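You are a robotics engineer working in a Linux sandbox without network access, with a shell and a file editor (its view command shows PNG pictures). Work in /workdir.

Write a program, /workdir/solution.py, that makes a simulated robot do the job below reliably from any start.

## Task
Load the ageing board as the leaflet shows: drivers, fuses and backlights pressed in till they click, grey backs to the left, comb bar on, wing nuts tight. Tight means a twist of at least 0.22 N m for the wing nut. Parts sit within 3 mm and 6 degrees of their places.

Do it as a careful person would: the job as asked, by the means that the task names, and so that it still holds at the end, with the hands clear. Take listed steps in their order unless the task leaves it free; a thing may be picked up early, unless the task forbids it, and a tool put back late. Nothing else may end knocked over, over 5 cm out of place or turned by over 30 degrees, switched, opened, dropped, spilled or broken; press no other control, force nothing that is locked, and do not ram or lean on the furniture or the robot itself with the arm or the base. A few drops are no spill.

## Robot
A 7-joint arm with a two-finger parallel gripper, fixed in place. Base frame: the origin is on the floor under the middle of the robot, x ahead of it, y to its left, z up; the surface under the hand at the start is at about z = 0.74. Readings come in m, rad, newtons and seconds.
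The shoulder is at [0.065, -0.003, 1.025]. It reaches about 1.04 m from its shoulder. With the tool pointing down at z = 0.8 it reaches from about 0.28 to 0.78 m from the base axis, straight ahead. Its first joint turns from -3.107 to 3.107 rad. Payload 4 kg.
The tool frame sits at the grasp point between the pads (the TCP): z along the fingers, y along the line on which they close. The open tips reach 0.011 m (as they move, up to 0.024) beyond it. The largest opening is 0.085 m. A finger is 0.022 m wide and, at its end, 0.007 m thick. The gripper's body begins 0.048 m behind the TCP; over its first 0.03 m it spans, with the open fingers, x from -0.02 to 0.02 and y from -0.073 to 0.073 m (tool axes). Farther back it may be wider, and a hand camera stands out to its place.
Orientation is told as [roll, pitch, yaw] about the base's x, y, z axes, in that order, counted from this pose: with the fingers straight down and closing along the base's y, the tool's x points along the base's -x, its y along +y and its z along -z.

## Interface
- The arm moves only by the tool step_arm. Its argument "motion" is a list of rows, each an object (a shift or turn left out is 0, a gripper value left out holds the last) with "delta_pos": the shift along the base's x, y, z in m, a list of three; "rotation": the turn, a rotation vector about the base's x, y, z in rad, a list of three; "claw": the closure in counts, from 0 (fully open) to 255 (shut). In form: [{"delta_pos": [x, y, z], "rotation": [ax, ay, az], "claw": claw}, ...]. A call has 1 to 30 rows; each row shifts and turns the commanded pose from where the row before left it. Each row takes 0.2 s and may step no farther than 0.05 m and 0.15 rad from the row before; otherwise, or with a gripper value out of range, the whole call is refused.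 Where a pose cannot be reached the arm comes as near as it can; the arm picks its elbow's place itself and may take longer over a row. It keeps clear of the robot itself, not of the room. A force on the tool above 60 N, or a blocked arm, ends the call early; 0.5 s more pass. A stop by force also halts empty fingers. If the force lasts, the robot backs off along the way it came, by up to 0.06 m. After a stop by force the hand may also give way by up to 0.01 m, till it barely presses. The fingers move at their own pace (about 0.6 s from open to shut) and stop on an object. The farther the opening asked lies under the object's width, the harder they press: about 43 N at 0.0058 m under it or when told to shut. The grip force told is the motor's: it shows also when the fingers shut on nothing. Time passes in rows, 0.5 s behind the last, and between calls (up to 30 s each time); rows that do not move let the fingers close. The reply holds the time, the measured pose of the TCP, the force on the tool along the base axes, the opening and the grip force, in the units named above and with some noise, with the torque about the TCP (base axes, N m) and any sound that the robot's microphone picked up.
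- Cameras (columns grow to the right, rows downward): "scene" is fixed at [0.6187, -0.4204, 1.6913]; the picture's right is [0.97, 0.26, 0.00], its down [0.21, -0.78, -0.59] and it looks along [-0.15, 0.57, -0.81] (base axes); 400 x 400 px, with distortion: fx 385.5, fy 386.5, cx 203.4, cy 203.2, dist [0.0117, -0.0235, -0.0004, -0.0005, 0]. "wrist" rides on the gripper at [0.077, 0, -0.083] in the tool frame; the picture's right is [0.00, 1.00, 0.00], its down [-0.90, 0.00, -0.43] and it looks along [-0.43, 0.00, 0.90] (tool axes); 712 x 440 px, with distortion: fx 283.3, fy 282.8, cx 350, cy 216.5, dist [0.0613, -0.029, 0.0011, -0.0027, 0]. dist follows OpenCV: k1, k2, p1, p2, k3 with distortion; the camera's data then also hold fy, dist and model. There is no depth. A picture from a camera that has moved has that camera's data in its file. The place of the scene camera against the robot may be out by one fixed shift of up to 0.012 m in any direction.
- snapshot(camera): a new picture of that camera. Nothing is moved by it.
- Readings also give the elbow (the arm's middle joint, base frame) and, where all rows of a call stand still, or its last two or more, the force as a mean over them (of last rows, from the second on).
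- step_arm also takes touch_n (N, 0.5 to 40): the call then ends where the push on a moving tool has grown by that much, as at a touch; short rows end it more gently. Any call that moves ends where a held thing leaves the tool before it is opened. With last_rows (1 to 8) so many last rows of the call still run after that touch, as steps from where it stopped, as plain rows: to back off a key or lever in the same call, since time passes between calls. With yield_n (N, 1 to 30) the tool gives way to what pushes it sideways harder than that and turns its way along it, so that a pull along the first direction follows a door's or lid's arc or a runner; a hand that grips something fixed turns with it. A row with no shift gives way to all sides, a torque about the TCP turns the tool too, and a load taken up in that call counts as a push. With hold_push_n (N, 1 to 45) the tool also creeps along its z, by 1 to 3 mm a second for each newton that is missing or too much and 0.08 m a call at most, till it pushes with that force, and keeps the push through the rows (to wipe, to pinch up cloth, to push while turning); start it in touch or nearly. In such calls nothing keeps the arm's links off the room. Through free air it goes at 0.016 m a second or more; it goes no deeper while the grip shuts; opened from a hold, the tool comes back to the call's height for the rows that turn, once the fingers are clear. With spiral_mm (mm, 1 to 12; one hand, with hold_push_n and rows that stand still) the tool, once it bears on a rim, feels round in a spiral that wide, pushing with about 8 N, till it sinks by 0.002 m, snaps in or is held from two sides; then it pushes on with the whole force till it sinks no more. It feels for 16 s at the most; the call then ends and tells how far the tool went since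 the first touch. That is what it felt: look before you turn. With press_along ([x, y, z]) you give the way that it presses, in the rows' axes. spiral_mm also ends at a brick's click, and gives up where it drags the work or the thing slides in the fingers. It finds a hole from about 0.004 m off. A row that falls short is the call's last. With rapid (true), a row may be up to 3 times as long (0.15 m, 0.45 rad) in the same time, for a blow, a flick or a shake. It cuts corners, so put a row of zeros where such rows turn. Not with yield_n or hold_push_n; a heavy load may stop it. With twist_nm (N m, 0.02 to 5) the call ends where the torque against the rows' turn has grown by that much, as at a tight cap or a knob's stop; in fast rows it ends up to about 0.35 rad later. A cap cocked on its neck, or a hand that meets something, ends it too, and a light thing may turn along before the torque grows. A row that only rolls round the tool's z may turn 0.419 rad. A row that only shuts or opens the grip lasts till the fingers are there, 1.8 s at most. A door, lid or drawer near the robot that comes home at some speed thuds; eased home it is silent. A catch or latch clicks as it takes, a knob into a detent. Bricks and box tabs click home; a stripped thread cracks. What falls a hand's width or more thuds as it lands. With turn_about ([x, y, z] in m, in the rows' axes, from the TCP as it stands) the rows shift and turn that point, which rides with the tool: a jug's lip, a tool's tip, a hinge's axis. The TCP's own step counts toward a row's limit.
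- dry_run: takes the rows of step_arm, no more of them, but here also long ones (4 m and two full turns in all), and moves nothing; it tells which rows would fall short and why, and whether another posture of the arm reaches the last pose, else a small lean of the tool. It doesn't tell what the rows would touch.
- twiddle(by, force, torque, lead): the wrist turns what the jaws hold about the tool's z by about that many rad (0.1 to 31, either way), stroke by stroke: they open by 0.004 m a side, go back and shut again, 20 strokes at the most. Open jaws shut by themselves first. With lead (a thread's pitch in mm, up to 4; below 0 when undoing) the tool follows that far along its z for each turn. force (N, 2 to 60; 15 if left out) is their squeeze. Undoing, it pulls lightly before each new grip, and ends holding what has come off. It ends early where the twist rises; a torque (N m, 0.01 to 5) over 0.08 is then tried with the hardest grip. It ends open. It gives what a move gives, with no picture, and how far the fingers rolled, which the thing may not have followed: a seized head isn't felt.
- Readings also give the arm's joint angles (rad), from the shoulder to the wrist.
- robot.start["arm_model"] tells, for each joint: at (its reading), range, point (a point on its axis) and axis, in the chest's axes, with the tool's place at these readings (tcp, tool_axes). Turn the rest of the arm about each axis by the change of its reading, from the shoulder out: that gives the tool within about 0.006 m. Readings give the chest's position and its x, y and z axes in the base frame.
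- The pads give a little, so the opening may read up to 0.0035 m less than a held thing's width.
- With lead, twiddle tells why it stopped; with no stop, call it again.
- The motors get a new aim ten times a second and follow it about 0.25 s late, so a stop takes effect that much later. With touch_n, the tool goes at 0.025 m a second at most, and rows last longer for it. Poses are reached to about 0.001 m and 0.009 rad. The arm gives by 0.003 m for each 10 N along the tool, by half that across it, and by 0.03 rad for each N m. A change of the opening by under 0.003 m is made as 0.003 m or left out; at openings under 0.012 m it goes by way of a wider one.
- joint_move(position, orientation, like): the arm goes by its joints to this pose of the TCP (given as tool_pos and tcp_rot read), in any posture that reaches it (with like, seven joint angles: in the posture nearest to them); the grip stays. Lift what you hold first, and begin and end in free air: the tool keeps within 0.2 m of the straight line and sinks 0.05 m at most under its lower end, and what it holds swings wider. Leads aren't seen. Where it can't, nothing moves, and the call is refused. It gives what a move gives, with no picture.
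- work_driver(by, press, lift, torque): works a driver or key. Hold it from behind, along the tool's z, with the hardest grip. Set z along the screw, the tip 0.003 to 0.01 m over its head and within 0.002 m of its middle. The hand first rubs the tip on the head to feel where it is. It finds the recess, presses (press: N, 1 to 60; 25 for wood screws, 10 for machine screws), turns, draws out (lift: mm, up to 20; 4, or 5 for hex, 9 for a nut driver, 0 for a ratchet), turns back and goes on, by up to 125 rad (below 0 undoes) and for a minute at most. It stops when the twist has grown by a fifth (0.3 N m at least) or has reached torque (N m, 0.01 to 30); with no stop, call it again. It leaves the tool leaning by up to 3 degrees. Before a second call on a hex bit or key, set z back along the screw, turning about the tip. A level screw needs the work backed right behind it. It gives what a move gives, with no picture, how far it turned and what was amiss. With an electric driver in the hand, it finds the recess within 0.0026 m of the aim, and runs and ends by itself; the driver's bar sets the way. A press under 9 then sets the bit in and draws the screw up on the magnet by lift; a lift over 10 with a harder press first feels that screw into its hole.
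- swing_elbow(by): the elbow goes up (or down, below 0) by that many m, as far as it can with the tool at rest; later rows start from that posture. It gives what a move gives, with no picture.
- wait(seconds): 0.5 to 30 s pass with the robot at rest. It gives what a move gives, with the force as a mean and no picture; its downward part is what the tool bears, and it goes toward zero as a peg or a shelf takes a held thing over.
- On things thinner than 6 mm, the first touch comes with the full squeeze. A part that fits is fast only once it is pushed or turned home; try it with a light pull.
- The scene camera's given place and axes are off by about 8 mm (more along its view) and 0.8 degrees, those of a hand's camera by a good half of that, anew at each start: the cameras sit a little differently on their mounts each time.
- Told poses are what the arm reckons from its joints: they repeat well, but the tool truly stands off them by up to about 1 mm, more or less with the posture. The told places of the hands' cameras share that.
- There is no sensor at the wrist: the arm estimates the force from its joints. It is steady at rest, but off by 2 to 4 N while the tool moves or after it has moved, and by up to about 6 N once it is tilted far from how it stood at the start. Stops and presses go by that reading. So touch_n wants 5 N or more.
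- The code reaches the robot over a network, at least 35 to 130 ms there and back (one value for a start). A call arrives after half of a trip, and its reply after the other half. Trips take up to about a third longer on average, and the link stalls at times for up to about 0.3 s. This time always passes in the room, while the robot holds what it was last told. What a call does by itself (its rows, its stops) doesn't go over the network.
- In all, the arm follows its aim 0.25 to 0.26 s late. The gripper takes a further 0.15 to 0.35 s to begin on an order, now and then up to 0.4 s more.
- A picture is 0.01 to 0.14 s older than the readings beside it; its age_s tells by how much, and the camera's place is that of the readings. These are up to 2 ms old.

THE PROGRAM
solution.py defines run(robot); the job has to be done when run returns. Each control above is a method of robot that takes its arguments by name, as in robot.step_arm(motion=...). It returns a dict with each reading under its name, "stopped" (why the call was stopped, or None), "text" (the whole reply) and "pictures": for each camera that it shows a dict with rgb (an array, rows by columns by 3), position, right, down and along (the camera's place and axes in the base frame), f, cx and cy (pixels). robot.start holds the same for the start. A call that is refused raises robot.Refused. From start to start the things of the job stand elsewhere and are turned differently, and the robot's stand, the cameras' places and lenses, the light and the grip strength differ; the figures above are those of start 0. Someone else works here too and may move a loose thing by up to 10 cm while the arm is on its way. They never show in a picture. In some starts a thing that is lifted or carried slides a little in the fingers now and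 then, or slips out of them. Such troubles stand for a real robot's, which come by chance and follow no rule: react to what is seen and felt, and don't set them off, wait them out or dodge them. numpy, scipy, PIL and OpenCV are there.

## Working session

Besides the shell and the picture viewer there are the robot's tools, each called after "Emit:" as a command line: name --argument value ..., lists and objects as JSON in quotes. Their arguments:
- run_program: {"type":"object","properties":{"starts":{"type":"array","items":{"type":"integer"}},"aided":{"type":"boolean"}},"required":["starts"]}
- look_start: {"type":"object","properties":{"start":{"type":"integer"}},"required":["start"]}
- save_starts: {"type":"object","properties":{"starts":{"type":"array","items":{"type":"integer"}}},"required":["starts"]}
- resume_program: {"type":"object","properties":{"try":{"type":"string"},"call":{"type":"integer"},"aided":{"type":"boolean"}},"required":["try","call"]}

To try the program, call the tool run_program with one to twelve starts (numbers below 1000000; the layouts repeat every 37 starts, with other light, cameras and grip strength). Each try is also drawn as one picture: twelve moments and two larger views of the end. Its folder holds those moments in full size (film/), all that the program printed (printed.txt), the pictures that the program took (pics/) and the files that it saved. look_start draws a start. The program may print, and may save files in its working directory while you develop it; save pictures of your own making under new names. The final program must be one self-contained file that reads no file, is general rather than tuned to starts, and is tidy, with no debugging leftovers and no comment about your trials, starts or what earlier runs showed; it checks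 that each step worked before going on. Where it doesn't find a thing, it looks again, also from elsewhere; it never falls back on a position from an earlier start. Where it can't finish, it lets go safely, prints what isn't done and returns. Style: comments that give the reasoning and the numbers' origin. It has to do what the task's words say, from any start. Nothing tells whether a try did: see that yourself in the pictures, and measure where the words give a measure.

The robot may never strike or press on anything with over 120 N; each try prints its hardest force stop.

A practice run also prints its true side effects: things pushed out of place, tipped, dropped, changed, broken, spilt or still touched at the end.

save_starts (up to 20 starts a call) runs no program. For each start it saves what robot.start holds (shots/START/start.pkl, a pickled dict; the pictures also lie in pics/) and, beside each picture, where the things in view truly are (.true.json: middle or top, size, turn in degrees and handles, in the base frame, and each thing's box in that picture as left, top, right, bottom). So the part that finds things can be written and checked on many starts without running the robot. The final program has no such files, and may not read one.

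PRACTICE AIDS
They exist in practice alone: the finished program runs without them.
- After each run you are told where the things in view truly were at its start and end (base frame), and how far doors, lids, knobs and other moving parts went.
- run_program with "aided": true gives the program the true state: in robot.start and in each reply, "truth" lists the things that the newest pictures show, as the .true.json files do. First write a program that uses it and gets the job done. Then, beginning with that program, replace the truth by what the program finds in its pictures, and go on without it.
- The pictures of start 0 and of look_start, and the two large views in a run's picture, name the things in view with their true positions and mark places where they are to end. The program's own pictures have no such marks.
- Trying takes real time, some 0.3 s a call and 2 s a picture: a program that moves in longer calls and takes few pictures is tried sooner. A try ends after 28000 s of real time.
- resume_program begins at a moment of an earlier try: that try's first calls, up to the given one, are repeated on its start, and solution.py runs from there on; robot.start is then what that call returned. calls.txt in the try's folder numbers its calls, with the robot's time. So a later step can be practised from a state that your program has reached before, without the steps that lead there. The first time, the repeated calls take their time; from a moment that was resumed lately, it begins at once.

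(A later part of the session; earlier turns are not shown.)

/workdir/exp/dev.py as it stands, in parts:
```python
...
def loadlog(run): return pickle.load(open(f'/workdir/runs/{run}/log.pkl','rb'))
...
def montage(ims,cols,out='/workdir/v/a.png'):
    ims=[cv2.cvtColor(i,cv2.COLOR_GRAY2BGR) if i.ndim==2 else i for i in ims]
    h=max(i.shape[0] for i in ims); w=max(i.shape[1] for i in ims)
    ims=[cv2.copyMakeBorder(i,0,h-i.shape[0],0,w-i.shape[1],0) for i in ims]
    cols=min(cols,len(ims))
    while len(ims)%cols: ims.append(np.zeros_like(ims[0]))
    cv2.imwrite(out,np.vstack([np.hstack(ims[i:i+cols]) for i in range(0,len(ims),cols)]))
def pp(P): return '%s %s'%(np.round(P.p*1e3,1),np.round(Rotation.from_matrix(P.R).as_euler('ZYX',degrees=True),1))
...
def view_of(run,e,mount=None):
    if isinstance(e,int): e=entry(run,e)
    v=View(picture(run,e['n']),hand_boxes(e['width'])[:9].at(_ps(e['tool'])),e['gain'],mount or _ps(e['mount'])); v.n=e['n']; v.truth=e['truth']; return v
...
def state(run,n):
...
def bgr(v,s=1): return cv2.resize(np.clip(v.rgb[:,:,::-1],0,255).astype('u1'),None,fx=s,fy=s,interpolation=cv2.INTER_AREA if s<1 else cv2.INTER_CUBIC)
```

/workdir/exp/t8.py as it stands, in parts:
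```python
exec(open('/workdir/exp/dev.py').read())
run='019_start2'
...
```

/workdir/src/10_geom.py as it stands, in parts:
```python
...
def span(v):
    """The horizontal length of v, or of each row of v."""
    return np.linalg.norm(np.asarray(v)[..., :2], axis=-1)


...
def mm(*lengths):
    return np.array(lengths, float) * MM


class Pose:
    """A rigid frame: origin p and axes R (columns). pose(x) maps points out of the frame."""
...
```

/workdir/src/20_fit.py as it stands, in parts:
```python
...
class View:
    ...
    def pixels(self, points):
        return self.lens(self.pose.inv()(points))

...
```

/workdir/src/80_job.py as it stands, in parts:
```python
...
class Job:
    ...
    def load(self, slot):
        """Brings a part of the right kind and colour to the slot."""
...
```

```bash
cd /workdir && cat exp/dbg.py exp/res.py exp/x4.py exp/x1.py exp/dev.py mk.sh lg.sh exp/sub.py
```

```text
# ---- development logging (not part of the final program)
import pickle, time, traceback
np.set_printoptions(suppress=True, precision=2, linewidth=200)
_F=open('log.txt','w'); LOG=[]; _N=[0]; _T0=time.process_time(); JOB=[None]
def note(*a):
    print(*a,file=_F); _F.flush()
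def pp(P): return 'None' if P is None else '%s %s'%(np.round(P.p*1e3,1),np.round(Rotation.from_matrix(P.R).as_euler('ZYX',degrees=True),1))
import warnings; warnings.filterwarnings('ignore',message='Gimbal')
def _st(o):
    if isinstance(o,Pose): return ('Pose',o.p,o.R)
    return o
_call=Arm.call
def _dbg(self,name,**a):
    s=_call(self,name,**a); r=self.reply; _N[0]+=1
    known=('mean force','time_s','tool_pos','tcp_rot','contact_force','wrist_torque','width','grasp_force','joint angles','elbow','chest','joints allow')
    extra=[l[:200] for l in r['text'].split('\n') if not l.startswith(known)]
    extra=[('touch' if 'changed by as much as was asked' in l else l) for l in extra]
    e=(self.pose.p-self.aim.p)*1e3; er=turn_between(self.aim.R,self.pose.R)/DEG
    note('    #%d %s%s t=%.0f p=%s e=%s er=%s F=%s Tz=%s w=%.1f'%(_N[0],len(a['motion']) if 'motion' in a else name,{k:v for k,v in a.items() if k not in('motion','position','orientation','like','press_along')} or '',r['time_s'],np.round(np.array(r['tool_pos'])*1e3,1),e.round(1),er.round(1),self.force,r['wrist_torque'][2],r['width']*1e3),extra or '')
    return s
Arm.call=_dbg
class _Rob:
    def __init__(s,r): s._r=r
    def __getattr__(s,k): return getattr(s._r,k)
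    def snapshot(s,**k):
        r=s._r.snapshot(**k); _N[0]+=1; s.truth=r.get('truth'); return r
_shoot=Eyes.shoot
def _sh(self):
    v=_shoot(self); v.n=_N[0]; v.truth=self.arm.robot.truth
    b=self.bench; j=JOB[0]
    LOG.append(dict(n=v.n,gain=self.gain,mount=_st(self.mount),tool=_st(self.arm.pose),width=self.arm.width,truth=v.truth,q=self.arm.reply['joint angles'],
        fix=[_st(x) for x in (b.board,b.plate,b.rack,b.leaflet)],table=b.table,rim=b.rim,zones=b.zone_colours,specks=(b.specks.astype('f4'),b.speck_colours.astype('i1')),
        parts=[(p.kind.name,p.colour,_st(p.pose),p.fitted) for p in b.parts],held=(j.part.kind.name,_st(j.held)) if j.part else None))
    note('    #%d picture'%v.n)
    return v
Eyes.shoot=_sh
WORD={'driver':'driver','fuse':'fuse','backlight':'backlight','spacer tube':'tube','comb bar':'comb','wing nut':'nut'}
def vs(view,kind,pose):
    ts=[t for t in (view.truth or []) if WORD[kind.name] in t['name']]
    if not ts or pose is None: return ''
    t=min(ts,key=lambda t:np.linalg.norm(np.array(t['centre'])-pose(kind.middle)))
    return 'TRUTH %s d=%s tilt %s/%.0f yaw %s'%(t['name'][:9],((np.array(t['centre'])-pose(kind.middle))*1e3).round(1),t['tilt'],pose.tilt/DEG,t['yaw'])
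def _wrap(cls,name,after=None,before=None):
    f=getattr(cls,name)
    def g(*a,**k):
        if before: note(before(*a,**k))
        t=time.process_time()
        try: r=f(*a,**k)
        except Trouble as e:
            note('  !! %s.%s: %r'%(cls.__name__,name,e)); raise
        if after: note(after(r,*a,**k),'(%.1fs)'%(time.process_time()-t))
        return r
    setattr(cls,name,g)
_wrap(Bench,'calibrate',lambda r,s,v,h:'CAL mount %s board %s'%(pp(r),pp(s.board)))
_wrap(Eyes,'survey',lambda r,s:'SURVEY %s specks %d cards %s'%([pp(s.bench.board.inv()@x) for x in (s.bench.plate,s.bench.rack,s.bench.leaflet)],len(s.bench.specks),[p.colour[0]+('' if p.pose.y@s.bench.board.x<0 else '!') for p in s.bench.parts if p.kind is CARD]))
_wrap(Eyes,'match',lambda r,s,v,p,h:'  match #%d %s %s n=%d score %.2f %s %s'%(v[0].n,p.colour,p.kind.name,len(h),r[0],pp(r[1]),vs(v[-1],p.kind,r[1])))
_wrap(Eyes,'examine',before=lambda s,p,pt,*a,**k:'  examine for %s %s at %s'%(p.colour,p.kind.name,(pt*1e3).round()))
_wrap(Eyes,'refit',lambda r,s,v,p,*a,**k:'  refit #%d %s share %.2f moved %s rot %s %s'%(v.n,p.kind.name,r[1],((r[0](p.kind.middle)-p.middle)*1e3).round(1),(turn_between(p.pose.R,r[0].R)/DEG).round(1),vs(v,p.kind,r[0])))
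_wrap(Eyes,'board_near',lambda r,s,v,slot,l:'  board_near #%d d=%s'%(v.n,(((r@slot.pose).p-(s.bench.board@slot.pose).p)*1e3).round(1)))
_wrap(Eyes,'in_hand',lambda r,s,v,k,h:'  in_hand #%d foot d(tool)=%s rot %s shares %s %s'%(v.n,((r.p-h.p)*1e3).round(1),(turn_between(h.R,r.R)/DEG).round(1),np.round(_SH[-2:],2),vs(v,k,s.arm.pose@r)))
_SH=[]; _fp=fit_pose
def fit_pose(*a,**k):
    r=_fp(*a,**k); _SH.append(r[1]); return r
def _plan(r,s):
    g,end,ish=r; a=s.part.pose@g.hand; b=end@g.hand
    return '  plan %s w=%.0f open=%.0f pick yaw %.0f lean %.0f -> %s yaw %.0f lean %.0f at %s tilt %.0f hand %s'%(s.kind.name,g.width*1e3,g.opening*1e3,wrap(stance(a)[0]-bearing(a.p))/DEG,stance(a)[1]/DEG,'HOME' if ish else 'stage',wrap(stance(b)[0]-bearing(b.p))/DEG,stance(b)[1]/DEG,(end.p*1e3).round(),end.tilt/DEG,(g.hand.p*1e3).round(1))
_wrap(Planner,'plan',_plan)
_wrap(Job,'load',before=lambda s,slot:'== %s'%slot.name)
_wrap(Job,'pick'); _wrap(Job,'install'); _wrap(Mover,'go')
_wrap(Job,'line_up',lambda r,s,*a:'  line_up tool home %s'%(r.p*1e3).round(1))
for _m in ('plug','slide_on','screw_on'): _wrap(Job,_m,lambda r,s,tool,slot:'  seat %s %s d=%s'%(slot.name,r,((s.arm.pose.p-tool.p)*1e3).round(1)))
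_init=Job.__init__
def _ji(self,robot):
    _init(self,_Rob(robot)); JOB[0]=self
Job.__init__=_ji
_run=run
def run(robot):
    try: _run(robot)
    except Exception:
        note(traceback.format_exc()); print(traceback.format_exc()[-600:])
    note('END cpu %.0f'%(time.process_time()-_T0))
    pickle.dump(LOG,open('log.pkl','wb'))
_wrap(Eyes,'feel_board',lambda r,s:'FEEL %s %.1f'%(r,s.bench.board.p[2]*1e3))
# resume support: RES=(run, picture number of the state)
def _ps(o): return None if o is None else Pose(o[1],o[2])
def restore(robot,run,n):
    e=[e for e in pickle.load(open(f'/workdir/runs/{run}/log.pkl','rb')) if e['n']<=n][-1]
    st=pickle.load(open('/workdir/shots/%d/start.pkl'%(int(run.split('start')[1])%37),'rb'))
    K=Kinematics(st); Kinematics.__init__=lambda s,x:s.__dict__.update(K.__dict__)
    j=Job(robot); b=j.bench
    b.board,b.plate,b.rack,b.leaflet=map(_ps,e['fix']); b.table=e['table']; b.rim=e['rim']; b.zone_colours=e['zones']
    b.specks,b.speck_colours=e['specks'][0].astype(float),e['specks'][1].astype(int)
    KINDS={k.name:k for k in (DRIVER,FUSE,CARD,TUBE,BAR,NUT)}
    for name,col,pose,f in e['parts']:
        p=Part(KINDS[name],col,_ps(pose)); p.fitted=f; p.measured=f or p.kind in (DRIVER,BAR,NUT); b.parts.append(p)
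    j.eyes.mount=_ps(e['mount']); j.eyes.gain=e['gain']; j.undone=[]
    if e['held']: j.held=_ps(e['held'][1])
    return j
def _tighten(self):
    arm=self.arm; out=[]
    note('trigger',arm.reply['wrist_torque'][2])
    for k in range(3):
        if not arm.rows([{'rotation':[0,0,-0.02]}]*10,twist_nm=0.25): return False
        break
    self.eyes.shoot()
    for k in range(40):
        arm.rows([{'rotation':[0,0,-0.03]},arm.STILL,arm.STILL])
        out.append((round(stance(arm.pose)[0],3),arm.reply['wrist_torque'][2],round(arm.width*1e3,1)))
        if arm.reply['wrist_torque'][2]>2: break
    note(' '.join('%.3f:%.2f:%.1f'%o for o in out)); self.eyes.shoot()
    return True
def _run(robot):
    j=restore(robot,'020_start3',210); arm=j.arm
    seat=np.array([.4367,.3520,.857]); height=7.6*MM; tool=arm.pose
    arm.press(6, arm.roll_rows(-150 * DEG - wrap(stance(tool)[0] - bearing(seat)), 0.14)); arm.ease_off()
    for stroke in range(18):
        height = max(height - PITCH / 2, 0)
        start = Pose(seat + UP * (height + 3.5 * MM + tip_reach(16 * MM)), hand_axes(heading(bearing(seat) + 120 * DEG)))
        arm.rows([{"claw": arm.claw(48 * MM)}, arm.STILL] + arm.roll_rows(wrap(stance(start)[0]-stance(arm.aim)[0]-np.pi)+np.pi, 0.4))
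        arm.rows(arm.path([start]) + [arm.STILL, {"claw": 255}, arm.STILL])
        while True:
            left=wrap(stance(start)[0]-np.pi-stance(arm.aim)[0]+1.5)-1.5
            if not arm.roll(left, pace=0.14, twist_nm=0.3): break
            if _tighten(j): return
            if left>-0.3: break
_steps=leaflet_steps
def leaflet_steps(z):
    s=_steps(z); return [s[k] for k in (6,9,14,15,16,17,18,19)]
def _work(self):
    self.eyes.survey(); self.undone=[]
    for slot in leaflet_steps(self.bench.zone_colours): self.load(slot)
Job.work=_work
def _nut(self,w='nut'):
    v=self.eyes.shoot(); note('   ',[[t[k] for k in ('centre','yaw','tilt','foot_top_z')] for t in v.truth if w in t['name']], self.arm.reply["joint angles"][6], self.arm.reply['wrist_torque'])
_so=Job.slide_on
def _slide(self,tool,slot):
    r=_so(self,tool,slot)
    if slot.kind is BAR:
        arm=self.arm; _nut(self,'comb')
        ps=[arm.aim.nudged(np.array([1.5*MM*np.sin(t),1.5*MM*np.sin(t*1.5),0,0,0,0.012*np.sin(t*2.5)])) for t in np.linspace(0,4*np.pi,29)[1:]]
        arm.rows(arm.path(ps),hold_push_n=5,press_along=[0.,0.,-1.]); _nut(self,'comb')
        arm.press(10); _nut(self,'comb')
    return r
Job.slide_on=_slide
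_K=[0]
def _tighten(self):
    arm=self.arm; _nut(self); _K[0]+=1; out=[]
    for k in range(30 if _K[0]==2 else 8):
        arm.rows([{'rotation':[0,0,-0.04]},arm.STILL,arm.STILL])
        out.append((round(stance(arm.pose)[0],3),arm.reply['wrist_torque'][2],round(arm.width*1e3,1)))
        if arm.reply['wrist_torque'][2]>(1.5 if _K[0]==2 else 0.6): break
    note(' '.join('%.3f:%.2f:%.1f'%o for o in out)); _nut(self)
    return True
Job.tighten=_tighten
import pickle,glob,sys,time
for f in sorted(glob.glob('/workdir/src/*.py')): exec(compile(open(f).read(),f,'exec'))
np.set_printoptions(suppress=True,linewidth=170,precision=3)
@functools.lru_cache(None)
def loadlog(run): return pickle.load(open(f'/workdir/runs/{run}/log.pkl','rb'))
def rpose(r): return Pose(r['tool_pos'],Rotation.from_euler('xyz',r['tcp_rot']).as_matrix()@TOOL_DOWN)
def mkview(l,gain=1,mount=Pose()): return View(l[1],hand_boxes(l[2]['width'])[:9].at(rpose(l[2])),gain,mount)
def draw(view,model,pose,s=2,crop=None,col=(0,0,255),im=None,screens=Boxes.around(),mid=None):
    if im is None: im=cv2.resize(np.clip(view.rgb[:,:,::-1],0,255).astype('u1'),None,fx=s,fy=s,interpolation=cv2.INTER_CUBIC)
    pts,_,_=model.outline(view,pose,screens,1.0)
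    for p in view.pixels(pose(pts)):
        q=np.rint((p+0.5)*s-0.5).astype(int)
        if 0<=q[0]<im.shape[1] and 0<=q[1]<im.shape[0]: im[q[1],q[0]]=col
    if crop:
        c=(view.pixels(pose(model.start.mean(0) if mid is None else mid))*s).astype(int); im=cv2.copyMakeBorder(im,crop,crop,crop,crop,0)
        c=np.clip(c,0,[im.shape[1]-2*crop,im.shape[0]-2*crop]); im=im[c[1]:c[1]+2*crop,c[0]:c[0]+2*crop]
    return im
def montage(ims,cols,out='/workdir/v/a.png'):
    ims=[cv2.cvtColor(i,cv2.COLOR_GRAY2BGR) if i.ndim==2 else i for i in ims]
    h=max(i.shape[0] for i in ims); w=max(i.shape[1] for i in ims)
    ims=[cv2.copyMakeBorder(i,0,h-i.shape[0],0,w-i.shape[1],0) for i in ims]
    cols=min(cols,len(ims))
    while len(ims)%cols: ims.append(np.zeros_like(ims[0]))
    cv2.imwrite(out,np.vstack([np.hstack(ims[i:i+cols]) for i in range(0,len(ims),cols)]))
def pp(P): return '%s %s'%(np.round(P.p*1e3,1),np.round(Rotation.from_matrix(P.R).as_euler('ZYX',degrees=True),1))
import warnings; warnings.filterwarnings('ignore',message='Gimbal')
import json
from PIL import Image
KINDS={k.name:k for k in (DRIVER,FUSE,CARD,TUBE,BAR,NUT)}
def _ps(o): return None if o is None else Pose(o[1],o[2])
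def entry(run,n):
    return [e for e in loadlog(run) if e['n']<=n][-1]
@functools.lru_cache(None)
def _pics(run): return [(f[:-5],json.load(open(f))) for f in sorted(glob.glob(f'/workdir/runs/{run}/pics/*_wrist.json'))[1:]]
def picture(run,n):
    L=loadlog(run); k=[e['n'] for e in L].index(n); P=_pics(run)
    f,d=P[k] if len(P)==len(L) else min(P,key=lambda p:np.linalg.norm(p[1]['position']-_ps(L[k]['tool'])(CAMERA)))
    assert np.linalg.norm(d['position']-_ps(L[k]['tool'])(CAMERA))<0.003
    return dict(d,rgb=np.array(Image.open(f+'.png').convert('RGB')))
def view_of(run,e,mount=None):
    if isinstance(e,int): e=entry(run,e)
    v=View(picture(run,e['n']),hand_boxes(e['width'])[:9].at(_ps(e['tool'])),e['gain'],mount or _ps(e['mount'])); v.n=e['n']; v.truth=e['truth']; return v
class FakeRobot:
    class Refused(Exception): pass
    def __init__(s,k=0): s.start=pickle.load(open(f'/workdir/shots/{k}/start.pkl','rb'))
def state(run,n):
    e=entry(run,n); j=Job(FakeRobot()); b=j.bench
    b.board,b.plate,b.rack,b.leaflet=map(_ps,e['fix']); b.table=e['table']; b.rim=e['rim']; b.zone_colours=e['zones']
    b.specks,b.speck_colours=e['specks'][0].astype(float),e['specks'][1].astype(int)
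    for name,col,pose,fit_ in e['parts']:
        p=Part(KINDS[name],col,_ps(pose)); p.fitted=fit_; b.parts.append(p)
    t=_ps(e['tool']); j.arm.aim=t; j.arm.reply=dict(j.arm.reply,tool_pos=t.p,tcp_rot=Rotation.from_matrix(t.R@TOOL_DOWN).as_euler('xyz'),width=e['width'])
    j.eyes.mount=_ps(e['mount'])
    if e['held']: j.held=_ps(e['held'][1])
    return j
def bgr(v,s=1): return cv2.resize(np.clip(v.rgb[:,:,::-1],0,255).astype('u1'),None,fx=s,fy=s,interpolation=cv2.INTER_AREA if s<1 else cv2.INTER_CUBIC)
#!/bin/sh
# mk.sh [extra files]: development build with logging
cd /workdir && cat src/*.py exp/dbg.py "$@" > solution.py && python -m pyflakes solution.py 2>/dev/null | head; python -m py_compile solution.py
#!/bin/sh
# lg.sh start from-pattern [width]: the newest log of a start, without plain moves
R=$(ls -d /workdir/runs/*_start$1 | tail -1); echo $R
sed -n "/$2/,\$p" $R/log.txt | grep -v picture | grep -v "^    #[0-9]* [0-9]* t=.*[0-9] $" | sed 's/ er=\[[^]]*\]//; s/ (0.[0-9]s)//; s/  */ /g' | cut -c1-${3:-220}
def sub(f,a,b):
    f='/workdir/'+f; s=open(f).read(); assert s.count(a)==1,(f,a,s.count(a)); open(f,'w').write(s.replace(a,b))
def between(f,a,z,b):
    f='/workdir/'+f; s=open(f).read(); assert s.count(a)==1,(f,a,s.count(a)); i=s.index(a); k=s.index(z,i) if z else len(s); open(f,'w').write(s[:i]+b+s[k:])
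```

View /workdir/start0/pics/000_scene.png

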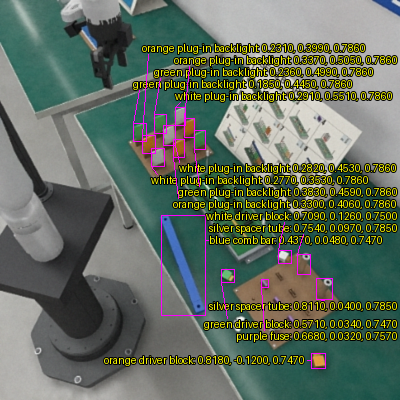

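```bash
cd /workdir && ls runs | tail -8; R=$(ls -d runs/021*); cat $R/log.txt | sed 's/ er=\[[^]]*\]//; s/  */ /g' | cut -c1-260 | tail -50; cat $R/printed.txt | tail; ls $R
```

```text
014_start9
015_start2
016_start2
017_start2
018_start2
019_start2
020_start3
021_start3
 #37 23{'twist_nm': 0.3} t=520 p=[437. 352. 886.] e=[0.3 0. 0.3] F=[-0.8 0.8 1.2] Tz=0.14 w=15.9 
 #38 10 t=524 p=[436.8 352.5 887.6] e=[0.1 0.5 1.9] F=[0.2 0.6 0.2] Tz=0.11 w=47.5 
 #39 4 t=526 p=[436.5 352.2 887.9] e=[-0.2 0.2 2.9] F=[-0.05 -0.11 1.87] Tz=0.14 w=15.9 
 #40 23{'twist_nm': 0.3} t=528 p=[436.4 352.8 887.7] e=[-0.3 0.8 2.7] F=[-0.2 2.1 0.1] Tz=0.02 w=14.9 ['stopped in row 7: the torque grew by the amount asked; the commanded pose is now the measured one']
trigger 0.02
 #41 10{'twist_nm': 0.25} t=529 p=[436.4 352.8 887.7] e=[-0.3 0.8 2.7] F=[-0.1 0.4 -0.4] Tz=0.06 w=14.9 ['stopped in row 2: the torque grew by the amount asked; the commanded pose is now the measured one']
 #42 picture
 #43 3 t=531 p=[436.4 352.7 887.7] e=[-0.3 0.7 2.7] F=[ 0.64 -0.07 0.92] Tz=0.29 w=14.9 
 #44 3 t=532 p=[436.4 352.6 887.7] e=[-0.3 0.6 2.7] F=[-0.37 0. 3.08] Tz=0.31 w=15.1 
 #45 3 t=533 p=[436.4 352.6 887.7] e=[-0.3 0.6 2.7] F=[0.07 0.84 2.45] Tz=0.48 w=15.1 
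 #46 3 t=534 p=[436.5 352.5 887.7] e=[-0.2 0.5 2.7] F=[ 0.06 -0.45 3.19] Tz=0.44 w=15.1 
 #47 3 t=536 p=[436.5 352.5 887.7] e=[-0.2 0.5 2.7] F=[ 0.16 -0.17 3.64] Tz=0.24 w=15.1 
 #48 3 t=537 p=[436.5 352.5 887.7] e=[-0.2 0.5 2.7] F=[ 1.03 -0.65 2.68] Tz=0.46 w=15.1 
 #49 3 t=538 p=[436.4 352.5 887.6] e=[-0.3 0.5 2.6] F=[ 0.19 -0.52 2.98] Tz=0.47 w=15.1 
 #50 3 t=539 p=[436.5 352.5 887.6] e=[-0.2 0.5 2.6] F=[ 0.95 -0.08 3.55] Tz=0.57 w=15.1 
 #51 3 t=540 p=[436.5 352.4 887.6] e=[-0.2 0.4 2.6] F=[0.84 0.18 3.43] Tz=0.54 w=15.7 
 #52 3 t=541 p=[436.5 352.4 887.6] e=[-0.2 0.4 2.6] F=[ 1.05 -0.31 3.15] Tz=0.58 w=15.7 
 #53 3 t=542 p=[436.5 352.4 887.6] e=[-0.2 0.4 2.6] F=[ 1.65 -0.13 3.46] Tz=0.65 w=15.7 
 #54 3 t=544 p=[436.6 352.4 887.6] e=[-0.1 0.4 2.6] F=[ 1. -1.06 2.84] Tz=0.7 w=15.7 
 #55 3 t=545 p=[436.6 352.4 887.6] e=[-0.1 0.4 2.6] F=[ 0.29 -0.77 3.54] Tz=0.62 w=15.7 
 #56 3 t=546 p=[436.5 352.3 887.6] e=[-0.2 0.3 2.6] F=[ 0.2 -0.44 4.07] Tz=0.62 w=15.7 
 #57 3 t=547 p=[436.5 352.4 887.6] e=[-0.2 0.4 2.6] F=[ 0.48 -1.99 4.02] Tz=0.69 w=15.7 
 #58 3 t=548 p=[436.5 352.4 887.6] e=[-0.2 0.4 2.6] F=[ 1.02 -2.84 3.29] Tz=0.74 w=15.7 
 #59 3 t=549 p=[436.5 352.4 887.6] e=[-0.2 0.4 2.6] F=[ 1.61 -2.79 2.77] Tz=0.79 w=15.7 
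 #60 3 t=550 p=[436.5 352.4 887.6] e=[-0.2 0.4 2.6] F=[ 0.43 -2.22 1.9 ] Tz=0.81 w=15.9 
 #61 3 t=552 p=[436.5 352.4 887.5] e=[-0.2 0.4 2.5] F=[ 0.98 -2.69 3.57] Tz=0.8 w=15.9 
 #62 3 t=553 p=[436.5 352.4 887.5] e=[-0.2 0.4 2.5] F=[ 0.91 -1.59 3.87] Tz=0.92 w=15.9 
 #63 3 t=554 p=[436.5 352.4 887.5] e=[-0.2 0.4 2.5] F=[ 1.48 -1.98 3.68] Tz=1.04 w=15.9 
 #64 3 t=555 p=[436.5 352.4 887.5] e=[-0.2 0.4 2.5] F=[ 1.37 -2.12 4.97] Tz=1.07 w=15.9 
 #65 3 t=556 p=[436.5 352.4 887.4] e=[-0.2 0.4 2.4] F=[ 1.67 -1.71 4.49] Tz=1.1 w=15.9 
 #66 3 t=557 p=[436.5 352.4 887.4] e=[-0.2 0.4 2.4] F=[ 1.79 -1.83 4.39] Tz=1.04 w=16.5 
 #67 3 t=558 p=[436.5 352.3 887.4] e=[-0.2 0.3 2.4] F=[ 2.82 -0.97 3.94] Tz=1.09 w=16.5 
 #68 3 t=560 p=[436.5 352.4 887.3] e=[-0.2 0.4 2.3] F=[ 1.49 -2.36 3.58] Tz=1.09 w=16.5 
 #69 3 t=561 p=[436.6 352.3 887.3] e=[-0.1 0.3 2.3] F=[ 2.05 -2.17 3.65] Tz=1.08 w=16.5 
 #70 3 t=562 p=[436.6 352.4 887.2] e=[-0.1 0.4 2.2] F=[ 2.15 -2.5 3.33] Tz=1.18 w=16.5 
 #71 3 t=563 p=[436.6 352.4 887.2] e=[-0.1 0.4 2.2] F=[ 1.82 -1.62 3.04] Tz=1.28 w=16.7 
 #72 3 t=564 p=[436.6 352.6 887.2] e=[-0.1 0.6 2.2] F=[ 2.22 -1.87 3.45] Tz=1.21 w=17.3 
 #73 3 t=565 p=[436.6 352.6 887.1] e=[-0.1 0.6 2.1] F=[ 2.52 -0.44 0.97] Tz=1.2 w=17.3 
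 #74 3 t=566 p=[436.6 352.7 887.2] e=[-0.1 0.7 2.2] F=[2.03 0.45 0.16] Tz=1.29 w=17.5 
 #75 3 t=568 p=[436.6 352.7 887.1] e=[-0.1 0.7 2.1] F=[2.81 0.74 0.12] Tz=1.3 w=17.5 
 #76 3 t=569 p=[436.6 352.7 887.1] e=[-0.1 0.7 2.1] F=[ 2.01 -0.28 0.45] Tz=1.3 w=18.1 
 #77 3 t=570 p=[436.6 352.7 887.1] e=[-0.1 0.7 2.1] F=[ 1.98 -0.27 0.91] Tz=1.32 w=18.1 
 #78 3 t=571 p=[436.7 352.8 887.1] e=[0. 0.8 2.1] F=[ 1.91 -0.69 1.09] Tz=1.18 w=18.4 
 #79 3 t=572 p=[436.7 352.8 887.1] e=[0. 0.8 2.1] F=[0.88 0.51 0.84] Tz=1.17 w=18.4 
 #80 3 t=573 p=[436.7 352.8 887.1] e=[0. 0.8 2.1] F=[0.37 0.24 0.13] Tz=1.3 w=18.9 
 #81 3 t=574 p=[436.7 352.8 887.1] e=[0. 0.8 2.1] F=[2.09 0.32 0.24] Tz=1.22 w=18.9 
 #82 3 t=576 p=[436.7 352.8 887.1] e=[0. 0.8 2.1] F=[ 2.15 1.01 -0.18] Tz=1.24 w=18.9 
1.933:0.29:14.9 1.908:0.31:15.1 1.875:0.48:15.1 1.849:0.44:15.1 1.815:0.24:15.1 1.790:0.46:15.1 1.758:0.47:15.1 1.730:0.57:15.1 1.702:0.54:15.7 1.674:0.58:15.7 1.648:0.65:15.7 1.615:0.70:15.7 1.587:0.62:15.7 1.558:0.62:15.7 1.522:0.69:15.7 1.496:0.74:15.7 1.46
 #83 picture
END cpu 1
calls.txt
film
film.png
log.pkl
log.txt
pics
printed.txt
solution.py
```

```bash
cd /workdir && python - <<'E'
import pickle
for r in ('021_start3','020_start3'):
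    L=pickle.load(open(f'runs/{r}/log.pkl','rb'))
    for e in L[-2:]:
        print(e['n'],[t for t in (e['truth'] or []) if 'nut' in t['name'] or 'comb' in t['name']])
E
cat runs/021_start3/log.txt | sed 's/ er=\[[^]]*\]//; s/  */ /g' | cut -c1-200 | head -38; cat exp/x2.py; ls exp
```

```text
42 []
83 []
363 [{'name': 'blue comb bar', 'centre': [0.535, 0.253, 0.851], 'size': [0.306, 0.024, 0.014], 'yaw': -45.0, 'tilt': 0, 'foot_top_z': [0.844, 0.858]}]
366 [{'name': 'blue comb bar', 'centre': [0.535, 0.253, 0.851], 'size': [0.306, 0.024, 0.014], 'yaw': -45.0, 'tilt': 0, 'foot_top_z': [0.844, 0.858]}]
 #1 20{'hold_push_n': 6} t=372 p=[436.6 351.6 893. ] e=[-0.6 -0.6 -0.8] F=[-0.5 -2.8 6.7] Tz=-0.04 w=37.5 
 #2 3 t=374 p=[436.6 351.6 893. ] e=[-0.6 -0.6 0.9] F=[ 0.52 -0.19 1.28] Tz=-0.11 w=37.5 
 #3 14 t=379 p=[436.6 352. 893. ] e=[-0.6 -0.2 0.9] F=[-0.3 0.8 -0.3] Tz=0.02 w=48.1 
 #4 4 t=381 p=[436.7 352. 892.9] e=[0. 0. 1.] F=[-0.24 1.19 -0.12] Tz=0.04 w=15.9 
 #5 23{'twist_nm': 0.3} t=386 p=[436.8 351.9 892.1] e=[ 0.1 -0.1 0.2] F=[0. 0. 0.2] Tz=0.06 w=15.9 
 #6 10 t=390 p=[436.4 351.8 892.8] e=[-0.3 -0.2 0.9] F=[0.3 0.4 0.9] Tz=-0.02 w=47.5 
 #7 4 t=392 p=[436.4 352.1 891.6] e=[-0.3 0.1 0.3] F=[ 0.41 1.93 -0.17] Tz=0.0 w=15.9 
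 #8 23{'twist_nm': 0.3} t=398 p=[436.6 351.9 890.9] e=[-0.1 -0.1 -0.4] F=[ 2.8 1. -1.1] Tz=-0.18 w=15.9 
 #9 10 t=403 p=[436.2 351.8 893. ] e=[-0.5 -0.2 1.7] F=[0.5 0.1 0.1] Tz=0.01 w=48.1 
 #10 4 t=405 p=[436.3 352.1 892.2] e=[-0.4 0.1 1.5] F=[ 1.4 -0.22 0.09] Tz=-0.07 w=15.9 
 #11 23{'twist_nm': 0.3} t=414 p=[437. 351.8 891.5] e=[ 0.3 -0.2 0.8] F=[2.4 1.1 0.3] Tz=0.03 w=15.9 
 #12 10 t=418 p=[435.9 351.7 892. ] e=[-0.8 -0.3 1.3] F=[-0.5 0.1 0. ] Tz=0.02 w=47.5 
 #13 4 t=420 p=[436.5 352.2 890.7] e=[-0.2 0.2 0.7] F=[0.01 0.47 1.06] Tz=0.0 w=15.9 
 #14 23{'twist_nm': 0.3} t=426 p=[436.8 351.8 890. ] e=[ 0.1 -0.2 -0. ] F=[1.1 1.7 0.5] Tz=0.05 w=15.9 
 #15 10 t=430 p=[436.3 351.8 891.3] e=[-0.4 -0.2 1.3] F=[ 0. 0.8 -0.2] Tz=0.01 w=47.5 
 #16 4 t=432 p=[436.3 352.3 889.8] e=[-0.4 0.3 0.4] F=[0.2 0.27 0.01] Tz=-0.03 w=15.9 
 #17 23{'twist_nm': 0.3} t=440 p=[437. 351.7 889.2] e=[ 0.3 -0.3 -0.2] F=[2.1 1.7 0.2] Tz=0.02 w=15.9 
 #18 10 t=444 p=[435.8 351.7 889.5] e=[-0.9 -0.3 0.1] F=[1.2 0.7 0.8] Tz=-0.07 w=48.1 
 #19 4 t=446 p=[436.3 352.5 889.2] e=[-0.4 0.5 0.4] F=[0.92 0.65 0.75] Tz=0.03 w=15.9 
 #20 23{'twist_nm': 0.3} t=451 p=[437. 351.7 888.7] e=[ 0.3 -0.3 -0.1] F=[3.3 1.5 0. ] Tz=-0.05 w=15.9 
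 #21 10 t=456 p=[436.2 351.7 889.5] e=[-0.5 -0.3 0.7] F=[0.2 1. 0.7] Tz=0.02 w=47.5 
 #22 4 t=458 p=[436.3 352.3 889.3] e=[-0.4 0.3 1.1] F=[0.59 2.04 0.64] Tz=0.0 w=15.9 
 #23 23{'twist_nm': 0.3} t=463 p=[437.2 351.7 888.5] e=[ 0.5 -0.3 0.3] F=[ 3.1 2.3 -0.6] Tz=0.04 w=15.9 
 #24 10 t=468 p=[436.4 352. 889.7] e=[-0.3 0. 1.5] F=[ 0.2 -0.1 0.6] Tz=0.04 w=47.5 
 #25 4 t=470 p=[436.4 352.2 888.2] e=[-0.3 0.2 0.7] F=[-0.3 -0.16 1.1 ] Tz=0.04 w=15.9 
 #26 23{'twist_nm': 0.3} t=475 p=[437. 351.7 887.6] e=[ 0.3 -0.3 0.1] F=[2.4 1.2 0. ] Tz=0.0 w=15.9 
 #27 10 t=479 p=[436.6 351.7 888.2] e=[-0.1 -0.3 0.7] F=[0.8 0.1 0.2] Tz=-0.09 w=47.5 
 #28 4 t=481 p=[436.8 352. 888.2] e=[0.1 0. 1.3] F=[1.08 0.71 0.62] Tz=-0.12 w=15.9 
 #29 23{'twist_nm': 0.3} t=483 p=[436.8 352. 888.1] e=[0.1 0. 1.2] F=[0.6 0.5 1.2] Tz=0.1 w=15.9 ['stopped in row 4: the torque grew by the amount asked; the commanded pose is now the measured one']
trigger 0.1
 #30 10{'twist_nm': 0.25} t=485 p=[436.8 352.1 888.1] e=[0.1 0.1 1.2] F=[0.8 0.4 0. ] Tz=0.05 w=15.9 
 #31 19{'twist_nm': 0.3} t=491 p=[437.2 352. 887.5] e=[0.5 0. 0.6] F=[-1.1 0.3 -0.4] Tz=-0.01 w=15.9 
 #32 10 t=496 p=[437. 352.4 888. ] e=[0.3 0.4 1.1] F=[-0.6 0.4 0.2] Tz=-0.04 w=47.5 
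 #33 4 t=498 p=[437.3 352.1 887.6] e=[0.6 0.1 1.3] F=[-0.16 0.93 -0.2 ] Tz=-0.04 w=15.9 
 #34 23{'twist_nm': 0.3} t=505 p=[436.6 352. 886.9] e=[-0.1 0. 0.6] F=[-0.3 0.3 0. ] Tz=-0.01 w=15.9 
 #35 10 t=510 p=[436.6 351.9 887.8] e=[-0.1 -0.1 1.5] F=[-1.3 -0.9 0. ] Tz=0.05 w=47.5 
 #36 4 t=512 p=[436.6 352.1 886.8] e=[-0.1 0.1 1.1] F=[-0.07 0.89 0.62] Tz=-0.03 w=15.9 
 #37 23{'twist_nm': 0.3} t=520 p=[437. 352. 886.] e=[0.3 0. 0.3] F=[-0.8 0.8 1.2] Tz=0.14 w=15.9 
def _work(self):
    self.eyes.survey(); self.undone=[]
    self.eyes.shoot()
Job.work=_work
Job.finish=lambda s:None
ba.py
dbg.py
dev.py
dims.py
dims2.py
e2.py
e3.py
e4.py
e5.py
e6.py
leaf.py
lib0.py
nutfit.py
rect.py
res.py
sub.py
t1.py
t10.py
t11.py
t12.py
t13.py
t14.py
t15.py
t2.py
t3.py
t4.py
t5.py
t6.py
t7.py
t8.py
t9.py
x1.py
x2.py
x3.py
x4.py
```

```bash
cd /workdir && ./lg.sh 3 '==' 200 >/dev/null; sed -n '/== comb/,$p' runs/020_start3/log.txt | grep -v picture | grep -v "^    #[0-9]* [0-9]* t=.*[0-9] $" | sed 's/ er=\[[^]]*\]//; s/ (0.[0-9]s)//; s/  */ /g' | cut -c1-230 | head -60
```

```text
== comb bar
 examine for blue comb bar at [363. 145. 740.]
 match #137 blue comb bar n=512 score 0.95 [363.5 145.6 739.9] [130.8 0. -0.2] TRUTH blue comb d=[0.5 0.4 0.1] tilt 0/0 yaw -49.0
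 plan comb bar w=24 open=34 pick yaw -71 lean -0 -> HOME yaw -70 lean -0 at [536. 253. 843.] tilt 0 hand [-0. -0. 31.1]
 refit #143 comb bar share 1.00 moved [-0.2 0.2 -0.3] rot [ 0.1 0.1 -0. ] TRUTH blue comb d=[0.7 0.2 0.4] tilt 0/0 yaw -49.0
 #146 7{'touch_n': 12} t=250 p=[363.8 146.1 770.5] e=[ 0.4 0.4 -0.3] F=[ 0.8 -0.2 0.9] Tz=0.1 w=33.5 
 in_hand #152 foot d(tool)=[ 0.3 -0.1 -0.3] rot [-0. 1.5 -0.3] shares [0.89 0.77] TRUTH blue comb d=[ 0.1 -0.3 -2.4] tilt 0/2 yaw -45.0
 board_near #152 d=[ 0. -0. -0.]
 line_up tool home [536. 252.7 873.7]
 #154 8{'touch_n': 7} t=263 p=[536. 252.9 878.2] e=[0. 0.3 8.5] F=[-0.5 0.4 -1.1] Tz=0.02 w=24.0 ['touch']
 #155 5{'hold_push_n': 10, 'spiral_mm': 3} t=270 p=[534.8 251.9 876.4] e=[-1.2 -0.7 -1.8] F=[-0.66 -0.11 5.79] Tz=-0.05 w=24.0 ['the tool went since the first touch: [-0.0013, -0.001, 0.0]', 'stopped in row 5: it sank and bears ag
 #156 2{'touch_n': 7} t=271 p=[534.9 251.8 876.4] e=[ 0.1 -0.1 6.7] F=[-0.4 0.6 5.4] Tz=-0.04 w=24.0 
 seat comb bar True d=[-1.1 -0.9 2.7]
 [[[0.535, 0.253, 0.851], -45.0, 1, [0.844, 0.858]]] -1.117 [-0.25, 0.22, -0.04]
 #158 28{'hold_push_n': 5} t=277 p=[534.7 252. 876.3] e=[-0.1 0.1 6.6] F=[0.5 1.5 3.1] Tz=0.07 w=24.0 
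 [[[0.535, 0.253, 0.851], -45.0, 1, [0.844, 0.858]]] -1.115 [-0.12, 0.1, 0.07]
 #160 5{'hold_push_n': 10} t=279 p=[534.8 252. 876.3] e=[0. 0.1 6.6] F=[-0.76 0.41 8.04] Tz=0.04 w=24.0 
 [[[0.535, 0.253, 0.851], -45.0, 1, [0.844, 0.858]]] -1.115 [-0.07, 0.23, 0.04]
 refit #165 comb bar share 0.99 moved [-0.7 -0.7 -0.3] rot [ 0. 0. -0.] TRUTH blue comb d=[0.1 0.6 1.3] tilt 0/0 yaw -45.0
== left wing nut
 examine for white wing nut at [711. 208. 740.]
 match #167 orange driver n=4 score 0.41 [725.4 188.9 740.7] [-145.1 3.4 78.8] TRUTH white dri d=[-3.9 5.2 3.4] tilt 90/79 yaw -147.0
 match #167 white driver n=47 score 0.93 [720.7 193.8 746.5] [-146.3 1. 91.4] TRUTH white dri d=[ 0.5 -0.2 0.9] tilt 90/91 yaw -147.0
 match #167 white wing nut n=47 score 0.35 [700.9 202.4 745.8] [123.7 -6.3 86.7] 
 examine for white wing nut at [564. 44. 740.]
 match #173 white wing nut n=31 score 0.83 [556.9 37.6 747.8] [133.5 0.2 90.7] 
 plan wing nut w=38 open=48 pick yaw 39 lean -0 -> stage yaw -91 lean 67 at [116. 561. 743.] tilt 24 hand [-0. 16.1 13.3] (4.0s)
 refit #181 wing nut share 0.77 moved [ 0.2 -0.1 0. ] rot [0. 0. 0.1] 
 #183 7{'touch_n': 12} t=314 p=[566.7 46.7 762.6] e=[-0.2 -0.1 -1.2] F=[ 0.5 -0.3 0.9] Tz=0.02 w=47.3 
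 in_hand #190 foot d(tool)=[0.1 0.3 0.1] rot [ 0.1 -0. -0.1] shares [0.4 0.38] 
 #192 8{'touch_n': 6} t=336 p=[106.8 562.7 760.6] e=[ 0. -0.4 1.4] F=[-2.9 0.2 0.9] Tz=0.04 w=37.5 
 examine for white wing nut at [120. 560. 740.]
 match #196 white wing nut n=13 score 0.85 [115.5 558.9 739.9] [79. -0.2 -0.1] 
 plan wing nut w=38 open=48 pick yaw -89 lean 0 -> HOME yaw 6 lean -0 at [437. 352. 857.] tilt 0 hand [ 0. -0. 28.5]
 refit #202 wing nut share 0.81 moved [ 0.3 -0. 0. ] rot [-0. 0. -0.2] 
 #204 7{'touch_n': 12} t=354 p=[115.7 558.8 768.6] e=[-0.1 0.1 0.2] F=[0.2 0.9 1.1] Tz=0.1 w=46.7 
 in_hand #210 foot d(tool)=[-0.3 0.2 0.1] rot [-0.1 -0. 0. ] shares [0.85 0.86] 
 board_near #210 d=[ 0.1 -0.1 0.2]
 line_up tool home [436.7 352.1 886. ]
 #212 4{'touch_n': 8} t=368 p=[437. 352.4 893.7] e=[0.3 0.3 7.5] F=[ 1. -0.1 1.5] Tz=-0.03 w=37.5 ['touch']
 #213 20{'hold_push_n': 6} t=372 p=[436.3 351.6 893. ] e=[-0.4 -0.5 -0.7] F=[-0.6 -2.8 6.8] Tz=-0.04 w=37.5 
 #217 23{'twist_nm': 0.2} t=386 p=[436.3 352.1 889.2] e=[-0.4 0.2 -3.1] F=[-1.6 -1.4 0.7] Tz=0.03 w=15.9 
 #220 23{'twist_nm': 0.2} t=400 p=[436.6 352. 888.7] e=[-0.1 0.1 -3. ] F=[-2.4 -0.8 0.3] Tz=0.16 w=15.9 
 #223 23{'twist_nm': 0.2} t=412 p=[436.6 352.1 887.7] e=[-0.1 0.2 -3.4] F=[-2.3 -1.3 0.7] Tz=0.03 w=15.9 
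 #226 23{'twist_nm': 0.2} t=423 p=[436.7 351.7 888. ] e=[ 0. -0.2 -2.4] F=[-0.3 -0.6 0.3] Tz=0.01 w=15.9 ['stopped in row 13: the torque grew by the amount asked; the commanded pose is now the measured one']
 [] -0.284 [-0.1, -0.14, 0.01]
1.171:0.08:15.9 1.133:0.17:15.9 1.095:0.15:15.9 1.049:0.09:15.9 1.013:0.14:15.9 0.969:0.10:15.9 0.934:0.06:15.9 0.889:-0.07:15.9
 [] -0.576 [0.07, 0.1, -0.07]
 seat left wing nut True d=[-0.1 -0.4 1.9]
 refit #239 wing nut share 0.52 moved [-1.3 -1.7 0.1] rot [-0. -0. -0.1] 
== right wing nut
 examine for white wing nut at [541. -22. 740.]
 examine for white wing nut at [ 649. -142. 740.]
 match #247 orange driver n=47 score 0.94 [ 633. -127. 746.7] [58.7 -0.7 90.7] TRUTH orange dr d=[ 0.3 -0.2 0.5] tilt 90/91 yaw 59.0
 match #247 white wing nut n=5 score 0.27 [ 632.2 -131.7 754.2] [ 95.5 0.4 110.9] 
 examine for white wing nut at [759. -88. 740.]
 match #253 green driver n=38 score 0.95 [755.6 -86.3 750.2] [106.5 -7.5 94.1] TRUTH green dri d=[ 0.2 -0.1 0.9] tilt 94/94 yaw 106.0
 examine for white wing nut at [701. -68. 744.]
 match #259 white wing nut n=7 score 0.40 [704.6 -70.1 742.5] [-35.6 10.1 -3.8] 
 examine for white wing nut at [617. -77. 740.]
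```

```bash
cd /workdir && sed -n '/== right wing/,$p' runs/020_start3/log.txt | grep -v picture | grep -v "^    #[0-9]* [0-9]* t=.*[0-9] $" | sed 's/ er=\[[^]]*\]//; s/ (0.[0-9]s)//; s/  */ /g' | cut -c1-200 | grep -E "match|examine" | tail -22; grep -h "w=[0-9]\.[0-9] " runs/019_start2/log.txt | sed 's/.*w=/w=/' | cut -c1-6 | sort | uniq -c; cat > exp/t16.py <<'E'
exec(open('/workdir/exp/dev.py').read())
run='020_start3'
L=loadlog(run); ns=[e['n'] for e in L]; k=ns.index(259)
views=[view_of(run,n) for n in ns[k:k+3]]
j=state(run,ns[k+3]); b=j.bench
print(pp(b.plate), [b.plate(mm(x,-77.5,0))*1e3 for x in (-40,40)])
ims=[]
for v in views:
    P=Pose(b.plate(mm(40,-77.5,0))) if np.linalg.norm(b.plate(mm(40,-77.5,0))[:2]-[.704,-.07])<0.02 else Pose(b.plate(mm(-40,-77.5,0)))
    c=(v.pixels(P(mm(0,0,8)))).astype(int); im=bgr(v)[max(c[1]-45,0):c[1]+45,c[0]-45:c[0]+45]
    ims.append(cv2.resize(im,None,fx=4,fy=4,interpolation=cv2.INTER_CUBIC))
montage(ims,3)
print((b.specks[span(b.specks-P.p)<0.04]*1e3).round(), b.speck_colours[span(b.specks-P.p)<0.04])
E
python exp/t16.py
```

```text
 examine for white wing nut at [541. -22. 740.]
 examine for white wing nut at [ 649. -142. 740.]
 match #247 orange driver n=47 score 0.94 [ 633. -127. 746.7] [58.7 -0.7 90.7] TRUTH orange dr d=[ 0.3 -0.2 0.5] tilt 90/91 yaw 59.0
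 match #247 white wing nut n=5 score 0.27 [ 632.2 -131.7 754.2] [ 95.5 0.4 110.9] 
 examine for white wing nut at [759. -88. 740.]
 match #253 green driver n=38 score 0.95 [755.6 -86.3 750.2] [106.5 -7.5 94.1] TRUTH green dri d=[ 0.2 -0.1 0.9] tilt 94/94 yaw 106.0
 examine for white wing nut at [701. -68. 744.]
 match #259 white wing nut n=7 score 0.40 [704.6 -70.1 742.5] [-35.6 10.1 -3.8] 
 examine for white wing nut at [617. -77. 740.]
 examine for white wing nut at [560. 223. 761.]
 examine for white wing nut at [550. 127. 754.]
 examine for white wing nut at [454. 230. 761.]
 examine for white wing nut at [704. -70. 744.]
 match #308 white wing nut n=10 score 0.79 [703.7 -67.7 743.9] [146.5 -0.1 0.2] 
      5 w=0.0 
      1 w=4.5 
[729.6  16.1 744. ] [-44.9   0.   -0. ] [array([646.531, -10.518, 744.063]), array([703.166, -67.02 , 744.029])]
[[702. -75. 744.]
 [706. -75. 744.]
 [710. -75. 744.]
 [714. -75. 744.]
 [698. -71. 744.]
 [710. -71. 744.]
 [710. -67. 744.]] [0 0 0 0 0 0 0]
```

View /workdir/v/a.png

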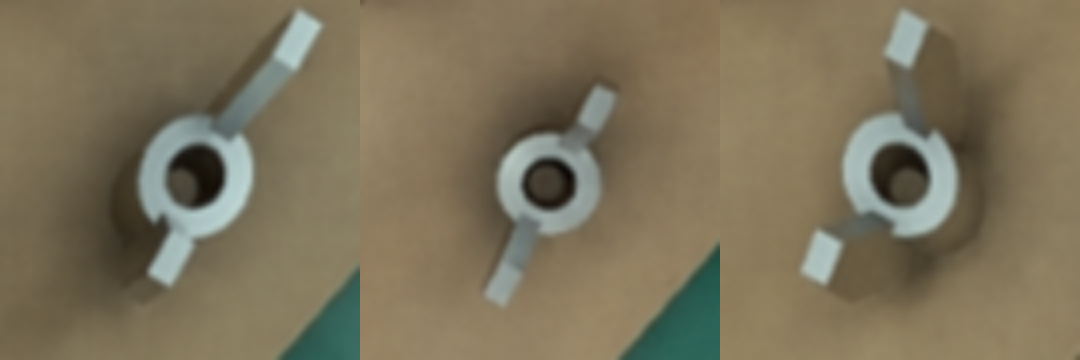

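```bash
cd /workdir && sed -n '/== white driver/,$p' runs/018_start2/log.txt | grep -v picture | sed 's/ er=\[[^]]*\]//; s/ (0.[0-9]s)//; s/  */ /g; s/TRUTH.*//' | awk '/== fuse of the orange/,/== white backlight 3/' | cut -c1-190 | head -70; grep -h refit runs/018_start2/log.txt runs/019_start2/log.txt | cut -c1-100 | awk '{print $3,$4,$5,$6}' | tr '\n' ';'
```

```text
fuse share 0.88 moved;fuse share 0.87 moved;backlight share 0.94 moved;backlight share 0.53 moved;backlight share 0.68 moved;backlight share 0.91 moved;spacer tube share 0.85;spacer tube share 0.88;spacer tube share 0.69;spacer tube share 0.94;spacer tube share 0.88;comb bar share 1.00;comb bar share 1.00;wing nut share 0.50;wing nut share 0.73;wing nut share 0.32;wing nut share 0.71;wing nut share 0.53;
```

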